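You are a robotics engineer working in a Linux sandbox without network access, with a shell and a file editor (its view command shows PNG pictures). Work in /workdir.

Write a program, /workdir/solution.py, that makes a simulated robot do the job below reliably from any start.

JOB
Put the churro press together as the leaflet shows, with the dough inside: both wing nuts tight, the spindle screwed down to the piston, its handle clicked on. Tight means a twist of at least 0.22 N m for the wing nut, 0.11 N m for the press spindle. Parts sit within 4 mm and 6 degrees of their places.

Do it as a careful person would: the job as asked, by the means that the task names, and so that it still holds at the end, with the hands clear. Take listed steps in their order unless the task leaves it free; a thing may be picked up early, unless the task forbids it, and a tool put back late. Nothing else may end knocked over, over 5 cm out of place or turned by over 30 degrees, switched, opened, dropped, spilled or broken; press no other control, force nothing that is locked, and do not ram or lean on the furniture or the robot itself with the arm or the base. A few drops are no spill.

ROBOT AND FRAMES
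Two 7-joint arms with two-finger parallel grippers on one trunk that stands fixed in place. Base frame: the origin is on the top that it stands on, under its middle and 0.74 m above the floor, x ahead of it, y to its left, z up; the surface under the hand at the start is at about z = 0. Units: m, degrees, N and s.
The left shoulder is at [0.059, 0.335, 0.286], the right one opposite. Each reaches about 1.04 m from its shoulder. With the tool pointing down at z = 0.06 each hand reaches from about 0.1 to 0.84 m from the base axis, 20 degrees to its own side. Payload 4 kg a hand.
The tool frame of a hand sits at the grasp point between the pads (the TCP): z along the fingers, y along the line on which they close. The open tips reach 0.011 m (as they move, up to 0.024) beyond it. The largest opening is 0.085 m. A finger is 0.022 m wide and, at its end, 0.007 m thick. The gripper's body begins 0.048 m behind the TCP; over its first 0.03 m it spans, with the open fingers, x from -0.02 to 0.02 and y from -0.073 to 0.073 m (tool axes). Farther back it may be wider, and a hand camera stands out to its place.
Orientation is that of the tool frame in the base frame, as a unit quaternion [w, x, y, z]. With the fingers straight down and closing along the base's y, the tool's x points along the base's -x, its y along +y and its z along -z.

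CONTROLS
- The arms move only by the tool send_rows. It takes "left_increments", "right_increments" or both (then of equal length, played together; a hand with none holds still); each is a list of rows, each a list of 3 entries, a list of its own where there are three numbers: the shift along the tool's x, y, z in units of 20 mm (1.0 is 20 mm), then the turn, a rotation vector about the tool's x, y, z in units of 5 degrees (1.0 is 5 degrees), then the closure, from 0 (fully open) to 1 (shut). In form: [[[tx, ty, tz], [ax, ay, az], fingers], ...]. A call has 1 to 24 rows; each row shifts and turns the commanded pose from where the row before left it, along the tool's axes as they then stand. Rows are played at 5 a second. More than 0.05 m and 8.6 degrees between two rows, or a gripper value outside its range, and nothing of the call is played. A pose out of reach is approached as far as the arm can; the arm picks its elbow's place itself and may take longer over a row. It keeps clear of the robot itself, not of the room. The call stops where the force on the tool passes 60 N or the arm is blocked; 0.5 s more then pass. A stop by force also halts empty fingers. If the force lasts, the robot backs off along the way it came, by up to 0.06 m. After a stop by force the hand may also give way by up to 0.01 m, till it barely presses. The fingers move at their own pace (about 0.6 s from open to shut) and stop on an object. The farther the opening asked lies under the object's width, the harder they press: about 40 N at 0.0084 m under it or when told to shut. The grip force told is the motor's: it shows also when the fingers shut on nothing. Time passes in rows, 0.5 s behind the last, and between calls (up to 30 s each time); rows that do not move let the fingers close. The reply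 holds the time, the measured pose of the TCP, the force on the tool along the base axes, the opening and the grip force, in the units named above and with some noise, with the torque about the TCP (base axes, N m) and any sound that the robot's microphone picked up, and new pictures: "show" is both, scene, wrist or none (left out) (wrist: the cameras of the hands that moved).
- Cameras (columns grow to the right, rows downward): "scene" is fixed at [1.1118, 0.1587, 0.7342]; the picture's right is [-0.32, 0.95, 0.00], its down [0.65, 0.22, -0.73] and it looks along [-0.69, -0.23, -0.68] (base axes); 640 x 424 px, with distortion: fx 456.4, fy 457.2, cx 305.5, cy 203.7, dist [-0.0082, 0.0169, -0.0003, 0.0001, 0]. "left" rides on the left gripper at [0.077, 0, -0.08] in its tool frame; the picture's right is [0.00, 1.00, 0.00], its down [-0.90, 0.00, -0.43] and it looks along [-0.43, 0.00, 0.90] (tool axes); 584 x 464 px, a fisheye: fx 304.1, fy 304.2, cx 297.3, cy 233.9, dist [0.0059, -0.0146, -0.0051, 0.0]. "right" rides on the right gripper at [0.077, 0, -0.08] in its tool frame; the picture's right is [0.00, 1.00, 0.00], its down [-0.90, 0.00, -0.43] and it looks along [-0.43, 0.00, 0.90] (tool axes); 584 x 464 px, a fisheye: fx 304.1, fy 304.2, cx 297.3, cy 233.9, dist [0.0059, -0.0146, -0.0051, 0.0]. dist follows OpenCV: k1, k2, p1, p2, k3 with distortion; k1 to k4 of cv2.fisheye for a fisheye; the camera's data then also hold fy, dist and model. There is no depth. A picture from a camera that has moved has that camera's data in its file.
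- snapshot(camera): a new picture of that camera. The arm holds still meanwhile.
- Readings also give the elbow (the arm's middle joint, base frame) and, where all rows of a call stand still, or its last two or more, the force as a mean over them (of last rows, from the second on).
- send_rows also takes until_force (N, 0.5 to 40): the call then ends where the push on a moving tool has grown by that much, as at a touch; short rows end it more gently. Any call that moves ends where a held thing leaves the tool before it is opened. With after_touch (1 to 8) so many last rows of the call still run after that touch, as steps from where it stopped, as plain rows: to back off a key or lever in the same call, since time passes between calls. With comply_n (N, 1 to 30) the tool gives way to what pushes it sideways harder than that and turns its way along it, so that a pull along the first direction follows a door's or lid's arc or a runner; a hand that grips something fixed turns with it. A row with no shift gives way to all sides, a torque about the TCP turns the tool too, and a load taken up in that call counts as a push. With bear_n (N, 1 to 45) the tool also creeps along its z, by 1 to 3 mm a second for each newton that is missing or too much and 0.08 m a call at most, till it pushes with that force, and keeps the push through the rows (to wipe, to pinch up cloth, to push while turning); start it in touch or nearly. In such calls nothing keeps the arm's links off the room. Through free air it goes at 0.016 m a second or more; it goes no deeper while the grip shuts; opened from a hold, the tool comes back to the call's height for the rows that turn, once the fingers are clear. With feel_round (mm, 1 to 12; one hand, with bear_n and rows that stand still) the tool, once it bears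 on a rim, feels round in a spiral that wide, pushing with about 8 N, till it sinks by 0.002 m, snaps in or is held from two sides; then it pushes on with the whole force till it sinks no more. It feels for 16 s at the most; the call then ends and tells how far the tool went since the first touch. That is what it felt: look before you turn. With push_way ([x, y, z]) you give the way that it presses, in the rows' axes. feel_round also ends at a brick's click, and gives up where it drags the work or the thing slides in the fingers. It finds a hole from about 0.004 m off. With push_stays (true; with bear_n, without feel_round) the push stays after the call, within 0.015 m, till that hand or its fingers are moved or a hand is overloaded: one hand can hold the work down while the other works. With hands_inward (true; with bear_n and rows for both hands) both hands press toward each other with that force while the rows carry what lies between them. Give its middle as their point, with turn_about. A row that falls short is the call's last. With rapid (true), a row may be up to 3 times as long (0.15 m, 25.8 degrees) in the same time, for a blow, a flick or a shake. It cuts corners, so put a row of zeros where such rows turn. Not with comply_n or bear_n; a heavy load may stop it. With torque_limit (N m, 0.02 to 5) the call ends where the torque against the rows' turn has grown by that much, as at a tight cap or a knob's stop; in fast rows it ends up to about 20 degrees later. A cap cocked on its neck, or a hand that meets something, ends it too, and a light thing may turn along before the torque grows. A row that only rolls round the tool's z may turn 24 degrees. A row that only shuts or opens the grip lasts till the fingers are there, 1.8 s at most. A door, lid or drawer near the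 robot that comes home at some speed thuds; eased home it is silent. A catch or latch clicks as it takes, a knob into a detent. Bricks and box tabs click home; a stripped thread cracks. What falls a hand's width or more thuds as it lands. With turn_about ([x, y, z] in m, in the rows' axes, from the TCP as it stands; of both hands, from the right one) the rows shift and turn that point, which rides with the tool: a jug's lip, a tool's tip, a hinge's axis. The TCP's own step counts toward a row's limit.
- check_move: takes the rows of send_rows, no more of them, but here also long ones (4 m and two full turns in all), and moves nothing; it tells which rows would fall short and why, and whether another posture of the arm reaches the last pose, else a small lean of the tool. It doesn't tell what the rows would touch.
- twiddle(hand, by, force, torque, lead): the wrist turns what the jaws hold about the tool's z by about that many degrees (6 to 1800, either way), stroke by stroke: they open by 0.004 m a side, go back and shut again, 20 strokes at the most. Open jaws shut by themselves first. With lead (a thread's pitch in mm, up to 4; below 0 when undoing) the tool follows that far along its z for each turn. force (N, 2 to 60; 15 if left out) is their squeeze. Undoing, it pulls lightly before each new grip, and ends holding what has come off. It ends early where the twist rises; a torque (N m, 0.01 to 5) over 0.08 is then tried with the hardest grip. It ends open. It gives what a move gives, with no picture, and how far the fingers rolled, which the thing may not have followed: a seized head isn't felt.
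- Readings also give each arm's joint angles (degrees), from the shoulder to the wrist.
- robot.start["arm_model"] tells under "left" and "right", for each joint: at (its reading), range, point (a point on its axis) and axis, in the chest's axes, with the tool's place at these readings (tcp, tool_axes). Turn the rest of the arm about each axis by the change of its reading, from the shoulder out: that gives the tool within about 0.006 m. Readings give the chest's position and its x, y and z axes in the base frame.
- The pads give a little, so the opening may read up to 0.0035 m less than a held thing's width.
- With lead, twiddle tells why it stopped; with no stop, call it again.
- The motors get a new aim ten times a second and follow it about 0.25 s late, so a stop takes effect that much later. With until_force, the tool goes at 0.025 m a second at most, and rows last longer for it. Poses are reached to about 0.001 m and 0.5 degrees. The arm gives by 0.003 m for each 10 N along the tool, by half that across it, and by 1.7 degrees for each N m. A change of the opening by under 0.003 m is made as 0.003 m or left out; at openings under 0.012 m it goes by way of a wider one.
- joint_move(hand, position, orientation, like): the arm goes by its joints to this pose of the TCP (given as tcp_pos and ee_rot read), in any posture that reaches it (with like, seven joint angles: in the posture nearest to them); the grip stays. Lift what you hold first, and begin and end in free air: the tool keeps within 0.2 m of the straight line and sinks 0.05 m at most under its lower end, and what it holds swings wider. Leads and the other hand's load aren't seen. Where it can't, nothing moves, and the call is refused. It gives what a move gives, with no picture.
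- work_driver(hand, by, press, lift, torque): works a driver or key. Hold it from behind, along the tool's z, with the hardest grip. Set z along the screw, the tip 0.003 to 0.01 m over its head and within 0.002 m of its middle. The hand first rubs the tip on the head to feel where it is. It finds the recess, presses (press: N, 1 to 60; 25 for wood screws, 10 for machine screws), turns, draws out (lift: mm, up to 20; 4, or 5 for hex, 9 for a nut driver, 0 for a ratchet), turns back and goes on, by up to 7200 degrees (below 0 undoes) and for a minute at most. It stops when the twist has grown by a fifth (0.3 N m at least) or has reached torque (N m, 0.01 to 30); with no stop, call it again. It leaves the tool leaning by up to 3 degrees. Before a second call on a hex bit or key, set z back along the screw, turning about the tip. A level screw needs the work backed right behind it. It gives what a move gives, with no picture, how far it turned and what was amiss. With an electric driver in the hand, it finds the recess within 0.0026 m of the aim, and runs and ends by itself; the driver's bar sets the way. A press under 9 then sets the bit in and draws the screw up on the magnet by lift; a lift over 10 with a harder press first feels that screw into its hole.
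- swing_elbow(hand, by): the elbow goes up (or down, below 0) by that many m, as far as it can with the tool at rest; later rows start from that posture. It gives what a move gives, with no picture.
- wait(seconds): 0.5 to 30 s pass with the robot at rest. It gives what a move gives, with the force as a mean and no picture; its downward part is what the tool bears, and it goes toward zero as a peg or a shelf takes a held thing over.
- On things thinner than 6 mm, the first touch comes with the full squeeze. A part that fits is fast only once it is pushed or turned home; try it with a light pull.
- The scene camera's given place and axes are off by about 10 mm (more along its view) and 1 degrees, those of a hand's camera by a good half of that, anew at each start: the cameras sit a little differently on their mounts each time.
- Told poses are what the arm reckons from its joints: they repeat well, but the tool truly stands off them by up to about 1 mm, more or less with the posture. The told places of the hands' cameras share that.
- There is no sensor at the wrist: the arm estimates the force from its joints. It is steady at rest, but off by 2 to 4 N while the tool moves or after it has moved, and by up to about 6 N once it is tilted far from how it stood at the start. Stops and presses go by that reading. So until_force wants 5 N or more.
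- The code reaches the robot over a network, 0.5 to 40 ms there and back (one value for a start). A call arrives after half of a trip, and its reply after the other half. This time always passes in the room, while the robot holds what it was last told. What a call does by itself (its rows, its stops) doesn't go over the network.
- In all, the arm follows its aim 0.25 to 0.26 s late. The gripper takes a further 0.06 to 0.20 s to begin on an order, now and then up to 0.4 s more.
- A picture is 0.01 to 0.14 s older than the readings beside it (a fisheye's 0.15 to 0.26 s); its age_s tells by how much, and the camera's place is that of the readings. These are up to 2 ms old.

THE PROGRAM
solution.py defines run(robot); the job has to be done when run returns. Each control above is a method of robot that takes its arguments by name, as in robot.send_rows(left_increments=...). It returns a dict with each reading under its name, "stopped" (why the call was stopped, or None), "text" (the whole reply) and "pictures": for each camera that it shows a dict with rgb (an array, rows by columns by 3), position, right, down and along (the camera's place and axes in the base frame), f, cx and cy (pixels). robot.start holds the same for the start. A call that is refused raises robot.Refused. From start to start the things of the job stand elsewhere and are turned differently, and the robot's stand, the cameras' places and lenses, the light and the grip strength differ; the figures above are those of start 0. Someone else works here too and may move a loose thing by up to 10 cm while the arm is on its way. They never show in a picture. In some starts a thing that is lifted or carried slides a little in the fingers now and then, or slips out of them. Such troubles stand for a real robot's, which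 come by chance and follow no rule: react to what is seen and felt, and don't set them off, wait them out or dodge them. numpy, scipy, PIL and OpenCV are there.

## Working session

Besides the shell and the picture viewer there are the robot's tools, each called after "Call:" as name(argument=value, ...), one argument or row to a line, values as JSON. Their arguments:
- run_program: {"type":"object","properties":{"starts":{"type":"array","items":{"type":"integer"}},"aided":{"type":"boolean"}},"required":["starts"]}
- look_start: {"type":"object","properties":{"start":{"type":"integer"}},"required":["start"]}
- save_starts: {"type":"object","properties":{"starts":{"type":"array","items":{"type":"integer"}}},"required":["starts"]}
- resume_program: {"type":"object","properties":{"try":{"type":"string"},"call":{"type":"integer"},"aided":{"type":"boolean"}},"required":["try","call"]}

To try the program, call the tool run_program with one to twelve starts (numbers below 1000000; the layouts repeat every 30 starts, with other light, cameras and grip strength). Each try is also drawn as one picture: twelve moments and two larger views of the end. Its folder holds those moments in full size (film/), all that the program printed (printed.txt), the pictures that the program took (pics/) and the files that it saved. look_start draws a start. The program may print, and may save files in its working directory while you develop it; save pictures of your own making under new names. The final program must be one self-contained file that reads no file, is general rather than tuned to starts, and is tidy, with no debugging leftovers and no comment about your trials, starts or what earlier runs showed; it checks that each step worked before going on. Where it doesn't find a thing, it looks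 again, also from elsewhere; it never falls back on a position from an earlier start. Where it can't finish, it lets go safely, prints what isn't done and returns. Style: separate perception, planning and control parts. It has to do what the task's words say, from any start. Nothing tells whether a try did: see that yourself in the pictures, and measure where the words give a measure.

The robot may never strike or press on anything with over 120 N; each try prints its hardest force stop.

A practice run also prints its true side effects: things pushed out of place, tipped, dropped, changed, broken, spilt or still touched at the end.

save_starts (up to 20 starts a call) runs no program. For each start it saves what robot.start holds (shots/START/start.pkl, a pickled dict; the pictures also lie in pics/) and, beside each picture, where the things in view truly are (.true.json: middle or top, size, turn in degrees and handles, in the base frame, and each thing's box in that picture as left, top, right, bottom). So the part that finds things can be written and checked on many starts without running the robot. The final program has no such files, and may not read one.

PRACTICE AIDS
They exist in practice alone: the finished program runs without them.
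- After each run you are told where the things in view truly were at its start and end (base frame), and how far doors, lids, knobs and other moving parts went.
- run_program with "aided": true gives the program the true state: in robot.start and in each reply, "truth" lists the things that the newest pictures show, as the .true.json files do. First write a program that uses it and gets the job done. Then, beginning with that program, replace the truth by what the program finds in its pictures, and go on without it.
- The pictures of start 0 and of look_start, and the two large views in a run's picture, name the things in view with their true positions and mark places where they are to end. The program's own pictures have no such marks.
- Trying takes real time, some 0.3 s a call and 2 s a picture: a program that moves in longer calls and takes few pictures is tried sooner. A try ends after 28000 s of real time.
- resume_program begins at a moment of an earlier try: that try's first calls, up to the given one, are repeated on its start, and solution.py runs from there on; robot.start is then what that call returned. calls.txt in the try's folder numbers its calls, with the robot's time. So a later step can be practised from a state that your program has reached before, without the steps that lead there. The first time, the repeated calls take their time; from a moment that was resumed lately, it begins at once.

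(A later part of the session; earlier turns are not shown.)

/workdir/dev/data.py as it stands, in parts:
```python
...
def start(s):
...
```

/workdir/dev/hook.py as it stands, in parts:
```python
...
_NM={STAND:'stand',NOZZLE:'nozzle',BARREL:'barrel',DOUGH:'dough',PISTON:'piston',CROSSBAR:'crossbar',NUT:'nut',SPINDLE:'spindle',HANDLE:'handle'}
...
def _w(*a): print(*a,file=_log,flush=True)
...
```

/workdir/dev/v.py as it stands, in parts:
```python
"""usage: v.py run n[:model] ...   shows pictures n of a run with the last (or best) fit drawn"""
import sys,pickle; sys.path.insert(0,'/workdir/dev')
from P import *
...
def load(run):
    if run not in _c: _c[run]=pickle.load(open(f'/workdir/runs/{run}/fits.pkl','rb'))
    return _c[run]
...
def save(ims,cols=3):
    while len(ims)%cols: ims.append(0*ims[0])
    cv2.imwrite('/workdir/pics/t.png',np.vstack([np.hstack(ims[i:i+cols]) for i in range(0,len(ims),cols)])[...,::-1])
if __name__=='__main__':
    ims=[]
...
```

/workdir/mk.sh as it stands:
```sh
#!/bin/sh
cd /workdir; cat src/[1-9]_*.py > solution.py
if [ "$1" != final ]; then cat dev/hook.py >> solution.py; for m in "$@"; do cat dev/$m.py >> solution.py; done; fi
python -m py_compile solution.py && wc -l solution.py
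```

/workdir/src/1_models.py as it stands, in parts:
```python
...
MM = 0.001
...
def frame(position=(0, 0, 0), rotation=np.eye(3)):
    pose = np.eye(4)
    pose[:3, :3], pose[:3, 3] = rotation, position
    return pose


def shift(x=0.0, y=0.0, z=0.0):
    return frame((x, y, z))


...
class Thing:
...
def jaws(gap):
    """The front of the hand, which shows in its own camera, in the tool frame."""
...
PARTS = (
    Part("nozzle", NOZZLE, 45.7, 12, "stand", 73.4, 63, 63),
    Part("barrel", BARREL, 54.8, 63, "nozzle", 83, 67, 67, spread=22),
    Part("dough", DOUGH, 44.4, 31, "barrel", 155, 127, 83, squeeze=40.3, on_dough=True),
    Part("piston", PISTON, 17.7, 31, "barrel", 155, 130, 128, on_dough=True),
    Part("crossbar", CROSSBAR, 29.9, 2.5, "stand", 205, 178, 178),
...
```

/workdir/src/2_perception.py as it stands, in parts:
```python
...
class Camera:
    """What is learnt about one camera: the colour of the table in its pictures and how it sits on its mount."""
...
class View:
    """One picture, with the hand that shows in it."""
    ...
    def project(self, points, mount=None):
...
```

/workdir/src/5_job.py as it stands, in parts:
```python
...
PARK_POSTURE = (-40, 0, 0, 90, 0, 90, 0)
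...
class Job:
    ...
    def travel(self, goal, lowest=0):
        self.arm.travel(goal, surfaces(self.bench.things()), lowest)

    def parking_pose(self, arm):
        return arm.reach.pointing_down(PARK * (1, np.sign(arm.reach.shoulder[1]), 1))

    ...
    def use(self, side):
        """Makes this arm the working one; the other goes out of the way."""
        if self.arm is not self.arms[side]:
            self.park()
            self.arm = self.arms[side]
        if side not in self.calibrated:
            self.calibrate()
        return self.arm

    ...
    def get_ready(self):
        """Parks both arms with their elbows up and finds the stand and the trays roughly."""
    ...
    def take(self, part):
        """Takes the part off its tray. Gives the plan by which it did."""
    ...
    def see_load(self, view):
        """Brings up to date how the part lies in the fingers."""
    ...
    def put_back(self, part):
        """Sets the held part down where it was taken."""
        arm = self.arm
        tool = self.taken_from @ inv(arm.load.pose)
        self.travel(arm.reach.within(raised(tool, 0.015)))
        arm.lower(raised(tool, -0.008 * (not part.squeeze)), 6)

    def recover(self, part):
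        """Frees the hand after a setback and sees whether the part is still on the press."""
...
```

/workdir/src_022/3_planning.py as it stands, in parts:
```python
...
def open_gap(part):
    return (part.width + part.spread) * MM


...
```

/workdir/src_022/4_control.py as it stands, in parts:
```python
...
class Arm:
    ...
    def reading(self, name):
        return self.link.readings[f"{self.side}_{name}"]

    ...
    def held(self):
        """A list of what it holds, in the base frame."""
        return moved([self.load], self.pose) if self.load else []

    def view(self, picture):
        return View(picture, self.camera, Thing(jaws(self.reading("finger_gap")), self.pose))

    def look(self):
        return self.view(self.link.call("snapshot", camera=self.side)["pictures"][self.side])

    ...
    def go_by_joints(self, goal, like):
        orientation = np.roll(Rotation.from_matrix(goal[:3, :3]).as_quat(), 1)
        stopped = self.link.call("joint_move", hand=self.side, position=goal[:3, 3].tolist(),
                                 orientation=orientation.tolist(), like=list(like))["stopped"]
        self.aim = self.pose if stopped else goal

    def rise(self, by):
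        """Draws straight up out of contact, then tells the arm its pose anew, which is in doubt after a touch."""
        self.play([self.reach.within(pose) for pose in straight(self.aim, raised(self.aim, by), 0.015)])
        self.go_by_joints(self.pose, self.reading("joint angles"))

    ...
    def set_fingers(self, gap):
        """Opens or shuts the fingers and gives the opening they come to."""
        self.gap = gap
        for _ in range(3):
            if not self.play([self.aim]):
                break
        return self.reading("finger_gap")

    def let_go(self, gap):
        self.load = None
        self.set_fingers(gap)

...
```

Call:
run_program(
  starts=[8,16,3,20],
  aided=true,
)

```text
start 8: the program ran to its end; ended at 154 s after 127 calls; force stops 0; side effects: none; picture: runs/026_start8/film.png
truly, at the start (base frame, m): churro press stand middle [0.464, 0.072, 0.103], turned 55.0 degrees; star nozzle middle [0.615, -0.05, 0.014], turned 135.0 degrees; press barrel middle [0.59, -0.237, 0.048], turned 135.0 degrees; churro dough plug middle [0.696, -0.131, 0.027], turned 135.0 degrees; press piston middle [0.509, -0.156, 0.028], turned 135.0 degrees; press crossbar middle [0.294, 0.234, 0.011], turned 133.0 degrees; wing nut middle [0.38, 0.265, 0.014], turned 133.0 degrees; wing nut middle [0.312, 0.339, 0.014], turned 133.0 degrees; press spindle middle [0.163, 0.243, 0.04], turned 133.0 degrees; press handle middle [0.241, 0.165, 0.014], turned 133.0 degrees; leaflet middle [0.278, -0.256, 0.133], turned 138.0 degrees; churro press tray middle [0.269, 0.245, 0.013], turned 133.0 degrees; churro press tray middle [0.605, -0.145, 0.006], turned 135.0 degrees
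truly, at the end (base frame, m): churro press stand middle [0.464, 0.072, 0.103], turned 55.0 degrees; star nozzle middle [0.615, -0.049, 0.014], turned 135.0 degrees; press barrel middle [0.59, -0.237, 0.048], turned 135.0 degrees; churro dough plug middle [0.697, -0.131, 0.027], turned 139.0 degrees; press piston middle [0.509, -0.156, 0.028], turned 135.0 degrees; press crossbar middle [0.294, 0.234, 0.011], turned 133.0 degrees; wing nut middle [0.38, 0.265, 0.014], turned 133.0 degrees; wing nut middle [0.312, 0.339, 0.014], turned 133.0 degrees; press spindle middle [0.163, 0.243, 0.04], turned 133.0 degrees; press handle middle [0.241, 0.165, 0.014], turned 133.0 degrees; churro press tray middle [0.605, -0.145, 0.006], turned 135.0 degrees; burger press plunger middle [-0.021, 0.643, 0.302], slid to -0.0 (shut 0.0, open 0.085); spray arm tray middle [0.64, -0.357, -0.244], turned 135.0 degrees; leaflet middle [0.278, -0.256, 0.133], turned 138.0 degrees
truly, parts that move: burger press plunger slides from 0 (shut) to 85 (open) mm: -0 at the start, -0 to -0 on the way, -0 at the end
44.5 near 48.0>44.0/0.1 44.0/0.1 far  68.0>44.0/0.1 44.0/0.0
44 near 48.0>44.0/0.0 44.0/0.0 far  68.0>44.0/0.1 44.0/0.0
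43.5 near 47.2>43.2/0.7 43.2/0.6 lift z0.004 far  68.4>43.6/0.2 43.6/0.4
43 near 46.4>42.8/0.9 42.8/0.7 lift z0.021 far  68.8>43.2/0.3 42.8/0.8
42.5 near 46.0>42.4/1.4 42.4/1.0 lift z0.024 far  68.0>42.4/1.3 42.4/0.9
42 near 45.2>42.0/1.7 42.0/0.8 lift z0.023 far  68.8>42.0/1.3 42.0/1.1
41.5 near 45.2>41.6/2.1 41.6/2.2 lift z0.024 far  68.4>42.0/1.4 42.0/1.6
41 near 44.8>41.2/2.3 41.2/2.2 lift z0.023 far  68.4>40.8/2.4 40.8/2.6

start 16: the program ran to its end; ended at 54 s after 21 calls; force stops 0; side effects: none; picture: runs/026_start16/film.png
truly, at the start (base frame, m): churro press stand middle [0.492, -0.024, 0.103], turned 52.0 degrees; star nozzle middle [0.375, -0.191, 0.014], turned 45.0 degrees; press barrel middle [0.187, -0.166, 0.048], turned 45.0 degrees; churro dough plug middle [0.293, -0.272, 0.027], turned 45.0 degrees; press piston middle [0.269, -0.085, 0.028], turned 45.0 degrees; press crossbar middle [0.659, 0.136, 0.011], turned 43.0 degrees; wing nut middle [0.692, 0.05, 0.014], turned 43.0 degrees; wing nut middle [0.765, 0.119, 0.014], turned 43.0 degrees; press spindle middle [0.666, 0.267, 0.04], turned 43.0 degrees; press handle middle [0.59, 0.188, 0.014], turned 43.0 degrees; leaflet middle [0.289, 0.285, 0.133], turned 42.0 degrees; churro press tray middle [0.67, 0.16, 0.013], turned 43.0 degrees; churro press tray middle [0.279, -0.18, 0.006], turned 45.0 degrees
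truly, at the end (base frame, m): churro press stand middle [0.492, -0.024, 0.103], turned 52.0 degrees; star nozzle middle [0.375, -0.191, 0.014], turned 45.0 degrees; press barrel middle [0.187, -0.166, 0.048], turned 45.0 degrees; churro dough plug middle [0.27, -0.189, 0.027], turned 44.0 degrees; press piston middle [0.269, -0.085, 0.028], turned 45.0 degrees; press crossbar middle [0.659, 0.136, 0.011], turned 43.0 degrees; wing nut middle [0.692, 0.05, 0.014], turned 43.0 degrees; wing nut middle [0.765, 0.119, 0.014], turned 43.0 degrees; press spindle middle [0.666, 0.267, 0.04], turned 43.0 degrees; press handle middle [0.59, 0.188, 0.014], turned 43.0 degrees; churro press tray middle [0.279, -0.18, 0.006], turned 45.0 degrees
Traceback (most recent call last):
  File "solution.py", line 1494, in run
    try: _run0(robot)
         ~~~~~^^^^^^^
  File "solution.py", line 1517, in _run0
    with suppress(Stuck): job.take(p)
                          ~~~~~~~~^^^
  File "solution.py", line 1156, in take
    raise Setback("it is not where it was")
<run_path>.Setback: it is not where it was

start 3: the program ran to its end; ended at 152 s after 127 calls; force stops 0; side effects: none; picture: runs/026_start3/film.png
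truly, at the start (base frame, m): churro press stand middle [0.541, 0.035, 0.103], turned 96.0 degrees; star nozzle middle [0.6, -0.17, 0.014], turned 90.0 degrees; press barrel middle [0.45, -0.285, 0.048], turned 90.0 degrees; churro dough plug middle [0.6, -0.285, 0.027], turned 90.0 degrees; press piston middle [0.45, -0.17, 0.028], turned 90.0 degrees; press crossbar middle [0.54, 0.256, 0.011], turned 88.0 degrees; wing nut middle [0.624, 0.219, 0.014], turned 88.0 degrees; wing nut middle [0.627, 0.319, 0.014], turned 88.0 degrees; press spindle middle [0.453, 0.354, 0.04], turned 88.0 degrees; press handle middle [0.455, 0.244, 0.014], turned 88.0 degrees; churro press tray middle [0.525, -0.23, 0.006], turned 90.0 degrees; churro press tray middle [0.531, 0.281, 0.013], turned 88.0 degrees; leaflet middle [0.226, -0.044, 0.133], turned 90.0 degrees
truly, at the end (base frame, m): churro press stand middle [0.541, 0.035, 0.103], turned 96.0 degrees; star nozzle middle [0.6, -0.17, 0.014], turned 90.0 degrees; press barrel middle [0.45, -0.285, 0.048], turned 90.0 degrees; churro dough plug middle [0.598, -0.285, 0.027], turned 93.0 degrees; press piston middle [0.45, -0.17, 0.028], turned 90.0 degrees; press crossbar middle [0.54, 0.256, 0.011], turned 88.0 degrees; wing nut middle [0.624, 0.219, 0.014], turned 88.0 degrees; wing nut middle [0.627, 0.319, 0.014], turned 88.0 degrees; press spindle middle [0.453, 0.354, 0.04], turned 88.0 degrees; press handle middle [0.455, 0.244, 0.014], turned 88.0 degrees; churro press tray middle [0.525, -0.23, 0.006], turned 90.0 degrees; leaflet middle [0.226, -0.044, 0.133], turned 90.0 degrees
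44.5 near 48.0>44.0/0.1 44.0/0.1 far  68.0>44.0/0.1 44.0/0.0
44 near 48.0>44.0/0.1 44.0/0.0 far  68.0>44.0/0.0 44.0/0.1
43.5 near 47.3>43.6/0.5 43.6/0.5 lift z0.004 far  68.4>43.6/0.1 43.6/0.2
43 near 46.4>42.9/0.5 42.9/1.0 lift z0.004 far  67.5>43.1/0.8 43.1/0.6
42.5 near 46.0>42.5/1.2 42.5/1.0 lift z0.023 far  68.4>42.5/0.9 42.9/0.8
42 near 45.5>42.0/1.4 42.0/1.4 lift z0.024 far  68.0>40.7/2.8 40.7/3.1
41.5 near 45.5>40.7/2.6 40.7/2.6 lift z0.023 far  68.9>40.7/2.6 40.7/2.5
41 near 44.9>41.1/2.1 41.1/2.1 lift z0.023 far  68.4>36.1/18.1 41.1/0.2

start 20: the program ran to its end; ended at 151 s after 127 calls; force stops 0; side effects: none; picture: runs/026_start20/film.png
truly, at the start (base frame, m): churro press stand middle [0.602, -0.081, 0.103], turned -82.0 degrees; star nozzle middle [0.6, -0.27, 0.014], turned 90.0 degrees; press barrel middle [0.45, -0.385, 0.048], turned 90.0 degrees; churro dough plug middle [0.6, -0.385, 0.027], turned 90.0 degrees; press piston middle [0.45, -0.27, 0.028], turned 90.0 degrees; press crossbar middle [0.563, 0.153, 0.011], turned 88.0 degrees; wing nut middle [0.647, 0.115, 0.014], turned 88.0 degrees; wing nut middle [0.65, 0.215, 0.014], turned 88.0 degrees; press spindle middle [0.476, 0.25, 0.04], turned 88.0 degrees; press handle middle [0.477, 0.14, 0.014], turned 88.0 degrees; churro press tray middle [0.525, -0.33, 0.006], turned 90.0 degrees; churro press tray middle [0.554, 0.178, 0.013], turned 88.0 degrees; leaflet middle [0.205, -0.036, 0.133], turned 86.0 degrees
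truly, at the end (base frame, m): churro press stand middle [0.602, -0.081, 0.103], turned -82.0 degrees; star nozzle middle [0.6, -0.27, 0.014], turned 90.0 degrees; press barrel middle [0.45, -0.385, 0.048], turned 90.0 degrees; churro dough plug middle [0.6, -0.385, 0.027], turned 95.0 degrees; press piston middle [0.45, -0.27, 0.028], turned 90.0 degrees; press crossbar middle [0.563, 0.153, 0.011], turned 88.0 degrees; wing nut middle [0.647, 0.115, 0.014], turned 88.0 degrees; wing nut middle [0.65, 0.215, 0.014], turned 88.0 degrees; press spindle middle [0.476, 0.25, 0.04], turned 88.0 degrees; press handle middle [0.477, 0.14, 0.014], turned 88.0 degrees; churro press tray middle [0.525, -0.33, 0.006], turned 90.0 degrees; salad spinner basket middle [0.35, 0.705, 0.169], turned to -0.0 degrees (shut 0.0, open 360.0); salad spinner middle [0.341, 0.705, 0.187], turned 90.0 degrees; small glass middle [0.12, 0.65, 0.17], turned 90.0 degrees; measuring jug middle [0.133, 0.736, 0.195], turned 110.0 degrees; burger press plunger middle [0.64, 0.67, 0.302], slid to -0.0 (shut 0.0, open 0.085)
truly, parts that move: salad spinner basket turns from 0 (shut) to 360 (open) degrees: -0 at the start, -0 to -0 on the way, -0 at the end; burger press plunger slides from 0 (shut) to 85 (open) mm: -0 at the start, -0 to -0 on the way, -0 at the end; salad spinner lid turns from 0 (shut) to 105 (open) degrees: -0 at the start, -0 to -0 on the way, -0 at the end
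44.5 near 47.9>44.5/0.1 44.5/0.4 far  68.4>44.5/0.5 44.5/0.3
44 near 47.1>44.5/0.1 44.5/0.2 far  68.4>44.5/0.0 44.5/0.0
43.5 near 47.1>43.7/1.0 43.7/0.5 lift z0.004 far  68.4>43.7/0.5 43.7/0.1
43 near 46.7>43.3/0.7 43.3/0.8 lift z0.023 far  68.0>43.3/0.9 43.3/0.6
42.5 near 46.4>42.9/1.3 42.9/1.0 lift z0.023 far  68.4>44.1/1.2 43.7/0.0
42 near 46.4>42.2/1.6 42.2/1.5 lift z0.024 far  68.0>42.6/0.8 42.6/0.8
41.5 near 45.2>41.4/0.6 41.4/1.6 lift z0.024 far  68.4>36.1/15.0 41.4/1.1
41 near 44.5>41.0/1.2 41.0/1.4 lift z0.023 far  68.0>41.0/0.8 41.0/1.4
```

```bash
cd /workdir; python - <<'E'
p='src/5_job.py'; s=open(p).read()
s=s.replace('''        arm = self.arm
        gap = arm.set_fingers(part.squeeze * MM)
        if part.squeeze:
''','''        """Shuts the fingers on the part; on a soft one in short steps, as they overshoot after a long one."""
        arm = self.arm
        for extra in (10, 4.5) if part.squeeze else ():
            arm.set_fingers((part.squeeze + extra) * MM)
        gap = arm.set_fingers(part.squeeze * MM)
        if part.squeeze:
''')
open(p,'w').write(s)
p='src/1_models.py'; s=open(p).read()
s=s.replace('squeeze=40.3','squeeze=41.2')
open(p,'w').write(s)
E
cat > dev/dd.py <<'E'
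import sys; sys.path.insert(0,'/workdir/dev')
from v import *
def unpng(p): return dict(p,rgb=cv2.imdecode(p['rgb'],1))
def wview(v):
    cam=Camera.__new__(Camera); cam.white=v['white']; cam.mount=v['mount']
    return View(unpng(v['pic']),cam,Thing(jaws(0.0852),v['hand']))
def drops(pre='025'):
    out=[]
    for p in sorted(glob.glob(f'/workdir/runs/{pre}_*/drops.pkl')):
        for i,r in enumerate(pickle.load(open(p,'rb'))):
            r['id']=p.split('/')[3][9:]+':'+str(i); out.append(r)
    return out
def crop(view,c,half=0.05,size=240):
    px=view.project(np.array([c]))[0]; h=max(half*304/norm(view.eye-c),28); s=size/(2*h)
    M=np.array([[s,0,-(px[0]-h)*s],[0,s,-(px[1]-h)*s]])
    return cv2.warpAffine(np.clip(view.image**0.6*230,0,255).astype(np.uint8),M,(size,size),flags=cv2.INTER_CUBIC),M
if __name__=='__main__':
    ims=[]
    for r in sorted(drops(),key=lambda r:r['model']):
        if r['truth'] and r['truth']['tilt']>8 and len(r['views'])>1:
            im,_=crop(wview(r['views'][1]),r['truth']['centre'],0.65*max(r['truth']['size'])); cv2.putText(im,f"{r['id']} {r['model']} {r['truth']['tilt']}",(3,12),0,0.45,(255,255,0)); ims.append(im)
    save(ims,7)
E
python dev/dd.py
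```

```text
(no output)
```

View /workdir/pics/t.png

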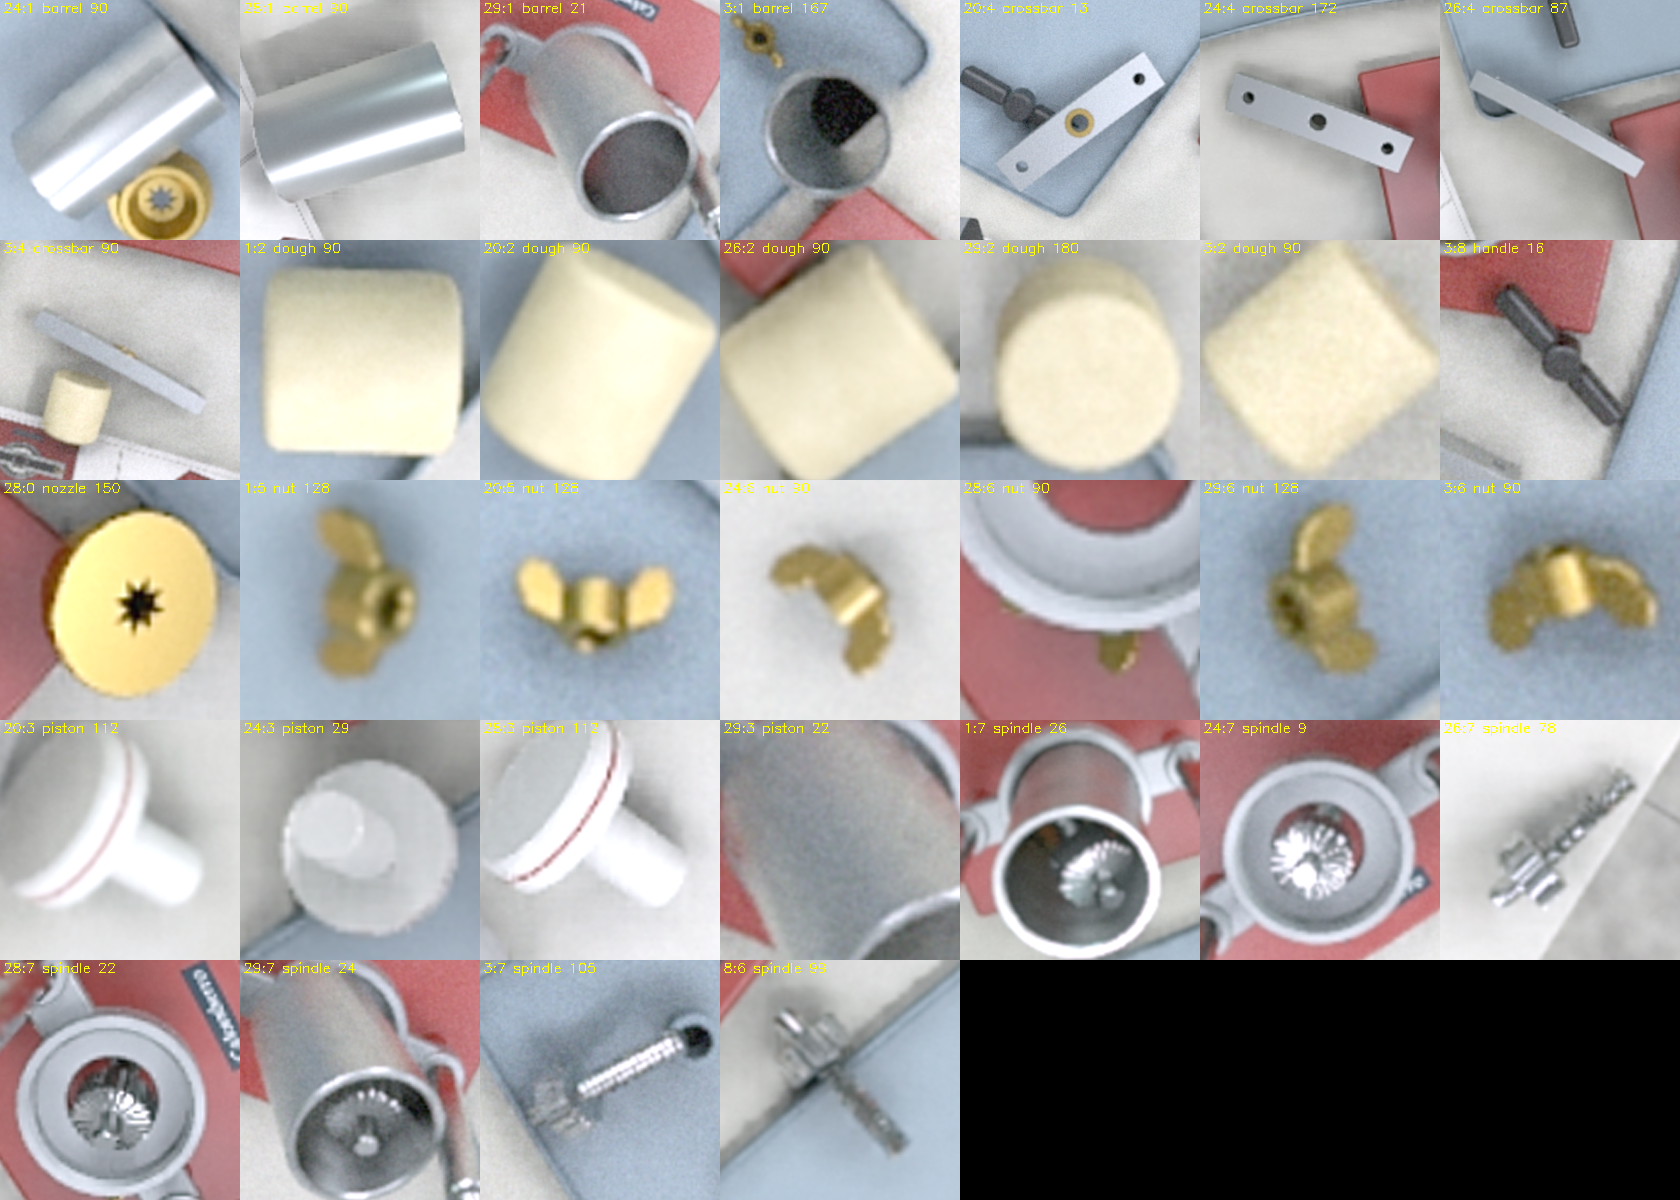

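```bash
cd /workdir; cat > dev/x4.py <<'E'


for _p in PARTS: object.__setattr__(_p,'guide','stand')
def _run0(robot):
    job=Job(robot); job.get_ready(); job.use('left'); job.use('right'); out=[]
    def png(p): return dict(p,rgb=cv2.imencode('.png',p['rgb'])[1])
    def T(p,z,x):
        z=np.array(z,float)/norm(z); x=np.array(x,float); x-=z*(x@z); x/=norm(x); return frame(p,np.stack([x,np.cross(z,x),z],1))
    todo=[PARTS[i] for i in ((8,5,0),(7,4,3))[int(robot.start['pictures']['scene']['rgb'].sum())%2 if 0 else 0]]+[PARTS[i] for i in (7,4,3)]
    for part in todo:
        try: job.take(part)
        except Setback: job.recover(part); job.take(part)
        A=job.arm; B=job.arms['left' if A.side=='right' else 'right']; s=1 if A.side=='left' else -1; c=np.array([0.45,0,0.45])
        job.travel(job.parking_pose(A)); job.see_load(A.look())
        for za,xa,zb,xb,d in (((0,-s,0),(0,0,1),(0,s,0),(1,0,0),0.09),((0,-s,-1),(0,-s,1),(0,s,-1),(0,-s,-1),0.085),((0,-s,-1),(1,0,0),(0,s,-1),(0,-s,-1),0.085)):
            A.go_by_joints(T(c,za,xa)@shift(z=-0.03),(0,20,0,100,-70,80,0)); B.go_by_joints(T(c,zb,xb)@shift(z=-d),(0,20,0,100,-70,80,0))
            v=B.look(); out.append(dict(model=_NM[part.model],pose=A.held[0].pose,other=(A.pose,A.reading('finger_gap')),pic=png(v.picture),hand=v.hand.pose,mount=v.camera.mount,white=v.camera.white,J=(A.reading('joint angles'),B.reading('joint angles'))))
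            _w('RES',part.name,A.reading('joint angles'),B.reading('joint angles'))
            B.go_by_joints(job.parking_pose(B),PARK_POSTURE)
        A.go_by_joints(job.parking_pose(A),PARK_POSTURE); job.put_back(part); A.let_go(open_gap(part)); A.rise(0.06)
        pickle.dump(out,open('held.pkl','wb'))
E
./mk.sh x4
```

```text
1522 solution.py
```

Call:
run_program(
  starts=[3],
  aided=true,
)

```text
start 3: the program ran to its end; ended at 283 s after 108 calls; force stops 0; side effects: cp die is still touched; picture: runs/027_start3/film.png
truly, at the start (base frame, m): churro press stand middle [0.541, 0.035, 0.103], turned 96.0 degrees; star nozzle middle [0.6, -0.17, 0.014], turned 90.0 degrees; press barrel middle [0.45, -0.285, 0.048], turned 90.0 degrees; churro dough plug middle [0.6, -0.285, 0.027], turned 90.0 degrees; press piston middle [0.45, -0.17, 0.028], turned 90.0 degrees; press crossbar middle [0.54, 0.256, 0.011], turned 88.0 degrees; wing nut middle [0.624, 0.219, 0.014], turned 88.0 degrees; wing nut middle [0.627, 0.319, 0.014], turned 88.0 degrees; press spindle middle [0.453, 0.354, 0.04], turned 88.0 degrees; press handle middle [0.455, 0.244, 0.014], turned 88.0 degrees; churro press tray middle [0.525, -0.23, 0.006], turned 90.0 degrees; churro press tray middle [0.531, 0.281, 0.013], turned 88.0 degrees; leaflet middle [0.226, -0.044, 0.133], turned 90.0 degrees
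truly, at the end (base frame, m): churro press stand middle [0.541, 0.035, 0.103], turned 96.0 degrees; star nozzle middle [0.45, -0.004, 0.449], turned -180.0 degrees; press barrel middle [0.45, -0.285, 0.048], turned 90.0 degrees; churro dough plug middle [0.6, -0.285, 0.027], turned 90.0 degrees; press piston middle [0.45, -0.17, 0.028], turned 90.0 degrees; press crossbar middle [0.54, 0.256, 0.011], turned 88.0 degrees; wing nut middle [0.626, 0.219, 0.014], turned 89.0 degrees; wing nut middle [0.627, 0.319, 0.014], turned 88.0 degrees; press spindle middle [0.453, 0.354, 0.04], turned 88.0 degrees; press handle middle [0.457, 0.244, 0.014], turned 88.0 degrees; leaflet middle [0.226, -0.044, 0.133], turned 90.0 degrees
truly, parts that move: salad spinner basket turns from 0 (shut) to 360 (open) degrees: -0 at the start, -0 to -0 on the way, -0 at the end; salad spinner lid turns from 0 (shut) to 105 (open) degrees: -0 at the start, -0 to -0 on the way, -0 at the end; salad spinner crank turns from 0 (shut) to 360 (open) degrees: -0 at the start, -0 to -0 on the way, -0 at the end
File "solution.py", line 1497, in run
    try: _run0(robot)
         ~~~~~^^^^^^^
  File "solution.py", line 1520, in _run0
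    B.go_by_joints(job.parking_pose(B),PARK_POSTURE)
    ~~~~~~~~~~~~~~^^^^^^^^^^^^^^^^^^^^^^^^^^^^^^^^^^
  File "solution.py", line 962, in go_by_joints
    stopped = self.link.call("joint_move", hand=self.side, position=goal[:3, 3].tolist(),
              ~~~~~~~~~~~~~~^^^^^^^^^^^^^^^^^^^^^^^^^^^^^^^^^^^^^^^^^^^^^^^^^^^^^^^^^^^^^
                             orientation=orientation.tolist(), like=list(like))["stopped"]
                             ^^^^^^^^^^^^^^^^^^^^^^^^^^^^^^^^^^^^^^^^^^^^^^^^^^
  File "solution.py", line 1454, in _call
    r=_call0(self,control,**a); _S['n']+=1
  File "solution.py", line 870, in call
    raise Setback(f"{control} was refused: {refusal}") from None
<run_path>.Setback: joint_move was refused: it found no way there; nothing moved
```

```bash
cd /workdir && cat mk.sh && wc -l src/* && cat src/1_models*
```

```text
#!/bin/sh
cd /workdir; cat src/[1-9]_*.py > solution.py
if [ "$1" != final ]; then cat dev/hook.py >> solution.py; for m in "$@"; do cat dev/$m.py >> solution.py; done; fi
python -m py_compile solution.py && wc -l solution.py
  329 src/1_models.py
  389 src/2_perception.py
  135 src/3_planning.py
  136 src/4_control.py
  450 src/5_job.py
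 1439 total
"""Puts the churro press together with two arms and their wrist cameras.

The file has five parts: the models of the things, perception, planning, arm control and the job itself.
Poses are 4 x 4 matrices in the base frame; a thing's own frame has its origin in the middle of its foot.
"""
from contextlib import suppress
from dataclasses import dataclass
from functools import lru_cache
from itertools import product

import cv2
import numpy as np
from numpy.linalg import inv, norm
from scipy.ndimage import gaussian_filter1d
from scipy.spatial.transform import Rotation

MM = 0.001
SIDES = ("left", "right")


class Setback(Exception):
    """A step did not come off; it may be tried again."""


class Slipped(Setback):
    """The held part has left the fingers."""


class Stuck(Exception):
    """The job cannot go on."""


# ======================================================================================================
# Geometry and models
# ======================================================================================================

def frame(position=(0, 0, 0), rotation=np.eye(3)):
    pose = np.eye(4)
    pose[:3, :3], pose[:3, 3] = rotation, position
    return pose


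def shift(x=0.0, y=0.0, z=0.0):
    return frame((x, y, z))


def turn(axis, degrees):
    return frame(rotation=Rotation.from_euler(axis, degrees, degrees=True).as_matrix())


def nudge(six):
    """The pose given by a shift and a rotation vector."""
    return frame(six[:3], Rotation.from_rotvec(six[3:]).as_matrix())


def carry(pose, points):
    return np.asarray(points) @ pose[:3, :3].T + pose[:3, 3]


def raised(pose, by):
    return shift(z=by) @ pose


def at_height(pose, z):
    return raised(pose, z - pose[2, 3])


def wrap(degrees):
    return (degrees + 180.0) % 360.0 - 180.0


def heading(pose):
    return np.degrees(np.arctan2(pose[1, 0], pose[0, 0]))


def slant(pose):
    return np.degrees(np.arccos(np.clip(pose[2, 2], -1, 1)))


def apart(a, b):
    """Distance and angle in degrees between two poses."""
    return norm(a[:3, 3] - b[:3, 3]), np.degrees(Rotation.from_matrix(a[:3, :3].T @ b[:3, :3]).magnitude())


def upright(pose):
    return shift(*pose[:3, 3]) @ turn("z", heading(pose))


def circle(x, y, z, radius):
    """Points and tangents along a level circle."""
    angle = np.linspace(0, 2 * np.pi, int(np.clip(2800 * radius, 20, 64)), endpoint=False)
    c, s, zero = np.cos(angle), np.sin(angle), 0 * angle
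    return np.stack([x + radius * c, y + radius * s, z + zero], 1), np.stack([-s, c, zero], 1)


def line(a, b):
    """Points and tangents along a straight edge, short of its ends."""
    a, way = np.array(a), np.subtract(b, a)
    along = np.linspace(0.12, 0.88, int(np.clip(250 * norm(way), 3, 18)))
    return a + along[:, None] * way, np.tile(way / norm(way), (len(along), 1))


def slab(start, way, low, high):
    """The stretch of each ray that lies between two planes."""
    way = np.where(np.abs(way) < 1e-9, 1e-9, way)
    a, b = (low - start) / way, (high - start) / way
    return np.minimum(a, b), np.maximum(a, b)


class Round:
    """An upright cylinder or tube, given in mm.

    edges names the lines that show in a picture: t top, f foot, b the bore's mouth, s sides.
    """

    def __init__(self, radius, foot, top, edges="", colour=None, bore=0, x=0):
        self.radius, self.foot, self.top, self.bore, self.x = (MM * v for v in (radius, foot, top, bore, x))
        self.edges, self.colour = edges, colour

    def lines(self, letters, eye=None):
        rings = {"t": (self.top, self.radius), "f": (self.foot, self.radius), "b": (self.top, self.bore)}
        found = [circle(self.x, 0, *rings[letter]) for letter in letters if letter in rings]
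        if "s" in letters and np.hypot(eye[0] - self.x, eye[1]) > 1.3 * self.radius:
            towards = np.arctan2(eye[1], eye[0] - self.x)
            spread = np.arccos(self.radius / np.hypot(eye[0] - self.x, eye[1]))
            for angle in (towards - spread, towards + spread):
                x, y = self.x + self.radius * np.cos(angle), self.radius * np.sin(angle)
                found.append(line((x, y, self.foot), (x, y, self.top)))
        return found

    def face(self):
        return circle(self.x, 0, self.top, (self.radius + max(self.bore, 0.3 * self.radius)) / 2)[0][::2]

    def distance(self, points):
        return np.maximum(np.hypot(points[:, 0] - self.x, points[:, 1]) - self.radius,
                          np.maximum(self.foot - points[:, 2], points[:, 2] - self.top))

    def stops(self, start, way, grow):
        """Which of the rays from start to start + way pass through it."""
        flat, flat_way = start[:, :2] - (self.x, 0), way[:, :2]
        a, b = (flat_way ** 2).sum(1) + 1e-12, (flat * flat_way).sum(1)

        def inside(radius):
            half = np.sqrt(np.maximum(b * b - a * ((flat ** 2).sum(1) - radius ** 2), 0))
            return (-b - half) / a, (-b + half) / a

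        low, high = slab(start[:, 2], way[:, 2], self.foot - grow, self.top + grow)
        enters, leaves = inside(self.radius + grow)
        enters, leaves = np.maximum(np.maximum(low, enters), 0), np.minimum(np.minimum(high, leaves), 1)
        hit = enters < leaves
        if self.bore:
            opens, closes = inside(self.bore - grow)
            hit &= (enters < opens) | (leaves > closes)
        return hit


class Block:
    """A box between the given limits in mm; edges as for Round."""

    def __init__(self, xs, ys, zs, edges="", colour=None):
        self.low, self.high = MM * np.sort(np.array([xs, ys, zs], float)).T
        self.foot, self.top, self.edges, self.colour = self.low[2], self.high[2], edges, colour

    def lines(self, letters, eye=None):
        (x0, y0, _), (x1, y1, _) = self.low, self.high
        corners = [(x0, y0), (x1, y0), (x1, y1), (x0, y1)]
        return [line((*corners[i - 1], z), (*corners[i], z))
                for letter, z in (("t", self.top), ("f", self.foot)) if letter in letters for i in range(4)]

    def face(self):
        middle, size = (self.low + self.high) / 2, self.high - self.low
        xs, ys = (middle[i] + size[i] * np.linspace(-0.38, 0.38, count) if count > 1 else middle[i:i + 1]
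                  for i, count in enumerate(np.clip(size[:2] / (6, 14) / MM, (4, 1), 7).astype(int)))
        return np.array([(x, y, self.top) for x in xs for y in ys])

    def distance(self, points):
        return np.maximum(self.low - points, points - self.high).max(1)

    def stops(self, start, way, grow):
        enters, leaves = slab(start, way, self.low - grow, self.high + grow)
        return np.maximum(enters.max(1), 0) < np.minimum(leaves.min(1), 1)


@dataclass(frozen=True, eq=False)
class Model:
    """What a thing looks like. A round one has no heading; the others look alike after half a turn."""
    shapes: tuple
    is_round: bool = False

    @property
    def height(self):
        return max(shape.top for shape in self.shapes)


@dataclass(eq=False)
class Thing:
    model: Model
    pose: np.ndarray
    worth: float = 0.0    # how well it fitted the picture it was last seen in, from 0 to 1

    @property
    def place(self):
        return self.pose[:3, 3]


def moved(things, by):
    return [Thing(thing.model, by @ thing.pose) for thing in things]


def facing(thing, yaw):
    """The thing's pose, given the heading nearest to yaw among those at which it looks the same."""
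    by = wrap(yaw - heading(thing.pose))
    return thing.pose @ turn("z", by if thing.model.is_round else 180 * (abs(by) > 90))


@lru_cache(maxsize=64)
def surface(model):
    """Points spread over the tops and sides of a model."""
    points = []
    for shape in model.shapes:
        rim = np.vstack([found for found, _ in shape.lines("t")])[::2]
        points += [shape.face(), *(rim - (0, 0, down) for down in np.arange(0, shape.top - shape.foot, 0.012))]
    return np.vstack(points)


def surfaces(things):
    return np.vstack([carry(thing.pose, surface(thing.model)) for thing in things])


def clearance(things, points):
    """The least distance from these things to these points, below zero where one is inside."""
    least = 0.1
    for thing in things:
        near = carry(inv(thing.pose), points[norm(points[:, :2] - thing.place[:2], axis=1) < 0.2])
        if len(near):
            least = min(least, *(shape.distance(near).min() for shape in thing.model.shapes))
    return least


STUD = 55
STAND = Model((
    Block((-85, 85), (-70, 70), (0, 11.6), "tf", "red"),
    Round(34.3, 53, 73.4, "tb", bore=30.2), Round(31, 53, 62.5, "b", bore=17),
    *(shape for x in (-STUD, STUD) for shape in (
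        Round(11, 48, 66, x=x), Block((0.6 * x, x), (-7, 7), (53, 63)),
        Round(7.2, 12, 66, x=x), Round(7.2, 66, 176.8, "ts", x=x), Round(3.9, 177, 203.5, "ts", x=x)))))
NOZZLE = Model((
    Round(27.6, 0, 3.7, "t", "brass", bore=23), Round(23.2, 4, 17.9, "ts", bore=17.9),
    Round(21.5, 17, 20.1, "b", "brass", bore=17.9), Round(18, 0, 4.9, "b", "brass", bore=12)), True)
BARREL = Model((Round(27.4, 0, 87.2, "tbs", bore=23.9),), True)
DOUGH = Model((Round(21.7, 2.8, 43, "tf"), Round(21.9, 4, 41, "s"), Round(19, 41, 45, "", "cream")), True)
PISTON = Model((Round(23.4, 1, 11.5, "tf", "pale", bore=9), Round(8.9, 11.5, 46.4, "ts", "pale")), True)
CROSSBAR = Model((
    Block((-70, 70), (-14.9, 14.9), (0.3, 13.7), "tf"), Round(10.9, 0, 14.8, "tb", "brass", bore=6.4),
    *(shape for x in (-1, 1) for shape in (
        Round(4.7, 13, 13.9, "t", x=x * STUD), Block((15 * x, 48 * x), (-14, 14), (12, 13.8), "", "pale")))))
NUT = Model((
    Round(8.3, 0.7, 11.5, "tfbs", "brass", bore=4.4),
    *(shape for x in (-1, 1) for shape in (
        Block((8 * x, 14 * x), (-2, 2), (2, 14)), Block((13.5 * x, 17.9 * x), (-1.9, 1.9), (8, 18.8), "t", "brass")))))
SPINDLE = Model((
    Round(5.9, 22, 46, "s"), Round(14.6, 47, 58.2, "ts", "busy", bore=5), Round(4.8, 58, 70, "s"),
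    Round(3.7, 70, 71.5, "t")), True)
HANDLE = Model((
    Round(11.7, 0.1, 16.5, "fs"), Round(10.1, 16.5, 20.3, "t", "black"),
    *(Block((12 * x, 53.8 * x), (-7.6, 7.6), (4.3, 14.9), "tf", "black") for x in (-1, 1))))

TRAY_FLOOR = 4 * MM
FULL_GAP = 85.5 * MM
DOWN = frame(rotation=np.diag([-1.0, 1.0, -1.0]))


def tip_reach(gap):
    """How far the finger tips stand out beyond the TCP: they swing on arcs."""
    return -0.033 + np.sqrt(0.0575 ** 2 - (gap / 2 - 0.0055) ** 2)


def jaws(gap):
    """The front of the hand, which shows in its own camera, in the tool frame."""
    half, tip = gap / 2 / MM, tip_reach(gap) / MM
    fingers = (shape for y in (-1, 1) for shape in (
        Block((-11, 11), (y * half, y * (half + 8)), (tip - 12, tip)),
        Block((-12, 12), (y * half, y * (half + 20)), (tip - 42, tip - 12)),
        Block((-20, 20), (y * (half + 1), y * 75), (-100, tip - 42))))
    return Model((*fingers, Block((-20, 20), (-45, 45), (-100, -48)), Round(37.5, -140, -72)))


@lru_cache(maxsize=64)
def gripper(gap):
    """The whole hand with its camera and wrist, in the tool frame."""
    return Model((*jaws(gap).shapes, Block((-56, -30), (-20, 20), (-118, -82)), Block((35, 98), (-16, 16), (-139, -84)),
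                  Block((35, 70), (-45, 45), (-162, -139)), Round(47, -360, -140)))


@dataclass(frozen=True)
class Part:
    """How a part is held and where it goes. Lengths in mm; heights on the stand are those of the part's foot."""
    name: str
    model: Model
    width: float          # across the place where it is gripped
    tips: float           # height of the finger tips over its foot
    guide: str            # the thing that centres it
    entry: float          # height at which it meets its guide
    release: float        # height at which it is let go
    seat: float           # height at which it ends
    x: float = 0          # offset along the line of the posts
    squeeze: float = 0    # opening that holds it; 0 is the full grip
    spread: float = 24    # extra opening for the approach
    pitch: float = 0      # of its thread
    twist: float = 0      # N m that the wrist must be seen to shed as it lets go of the tightened part
    on_dough: bool = False

    @property
    def ways_round(self):
        """The headings on the stand at which it may be put in."""
        return range(0, 360, 15 if self.model.is_round or self.pitch else 180)


PARTS = (
    Part("nozzle", NOZZLE, 45.7, 12, "stand", 73.4, 63, 63),
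    Part("barrel", BARREL, 54.8, 63, "nozzle", 83, 67, 67, spread=22),
    Part("dough", DOUGH, 44.4, 31, "barrel", 155, 127, 83, squeeze=41.2, on_dough=True),
    Part("piston", PISTON, 17.7, 31, "barrel", 155, 130, 128, on_dough=True),
    Part("crossbar", CROSSBAR, 29.9, 2.5, "stand", 205, 178, 178),
    Part("first wing nut", NUT, 16.7, 2.5, "stand", 205, 199.5, 192, x=STUD, pitch=1.25, twist=0.3),
    Part("second wing nut", NUT, 16.7, 2.5, "stand", 205, 199.5, 192, x=-STUD, pitch=1.25, twist=0.3),
    Part("spindle", SPINDLE, 29.6, 45, "crossbar", 192, 186.5, 176, pitch=1.75, twist=0.18),
    Part("handle", HANDLE, 24, 2.5, "spindle", 248, 237, 236),
)
```

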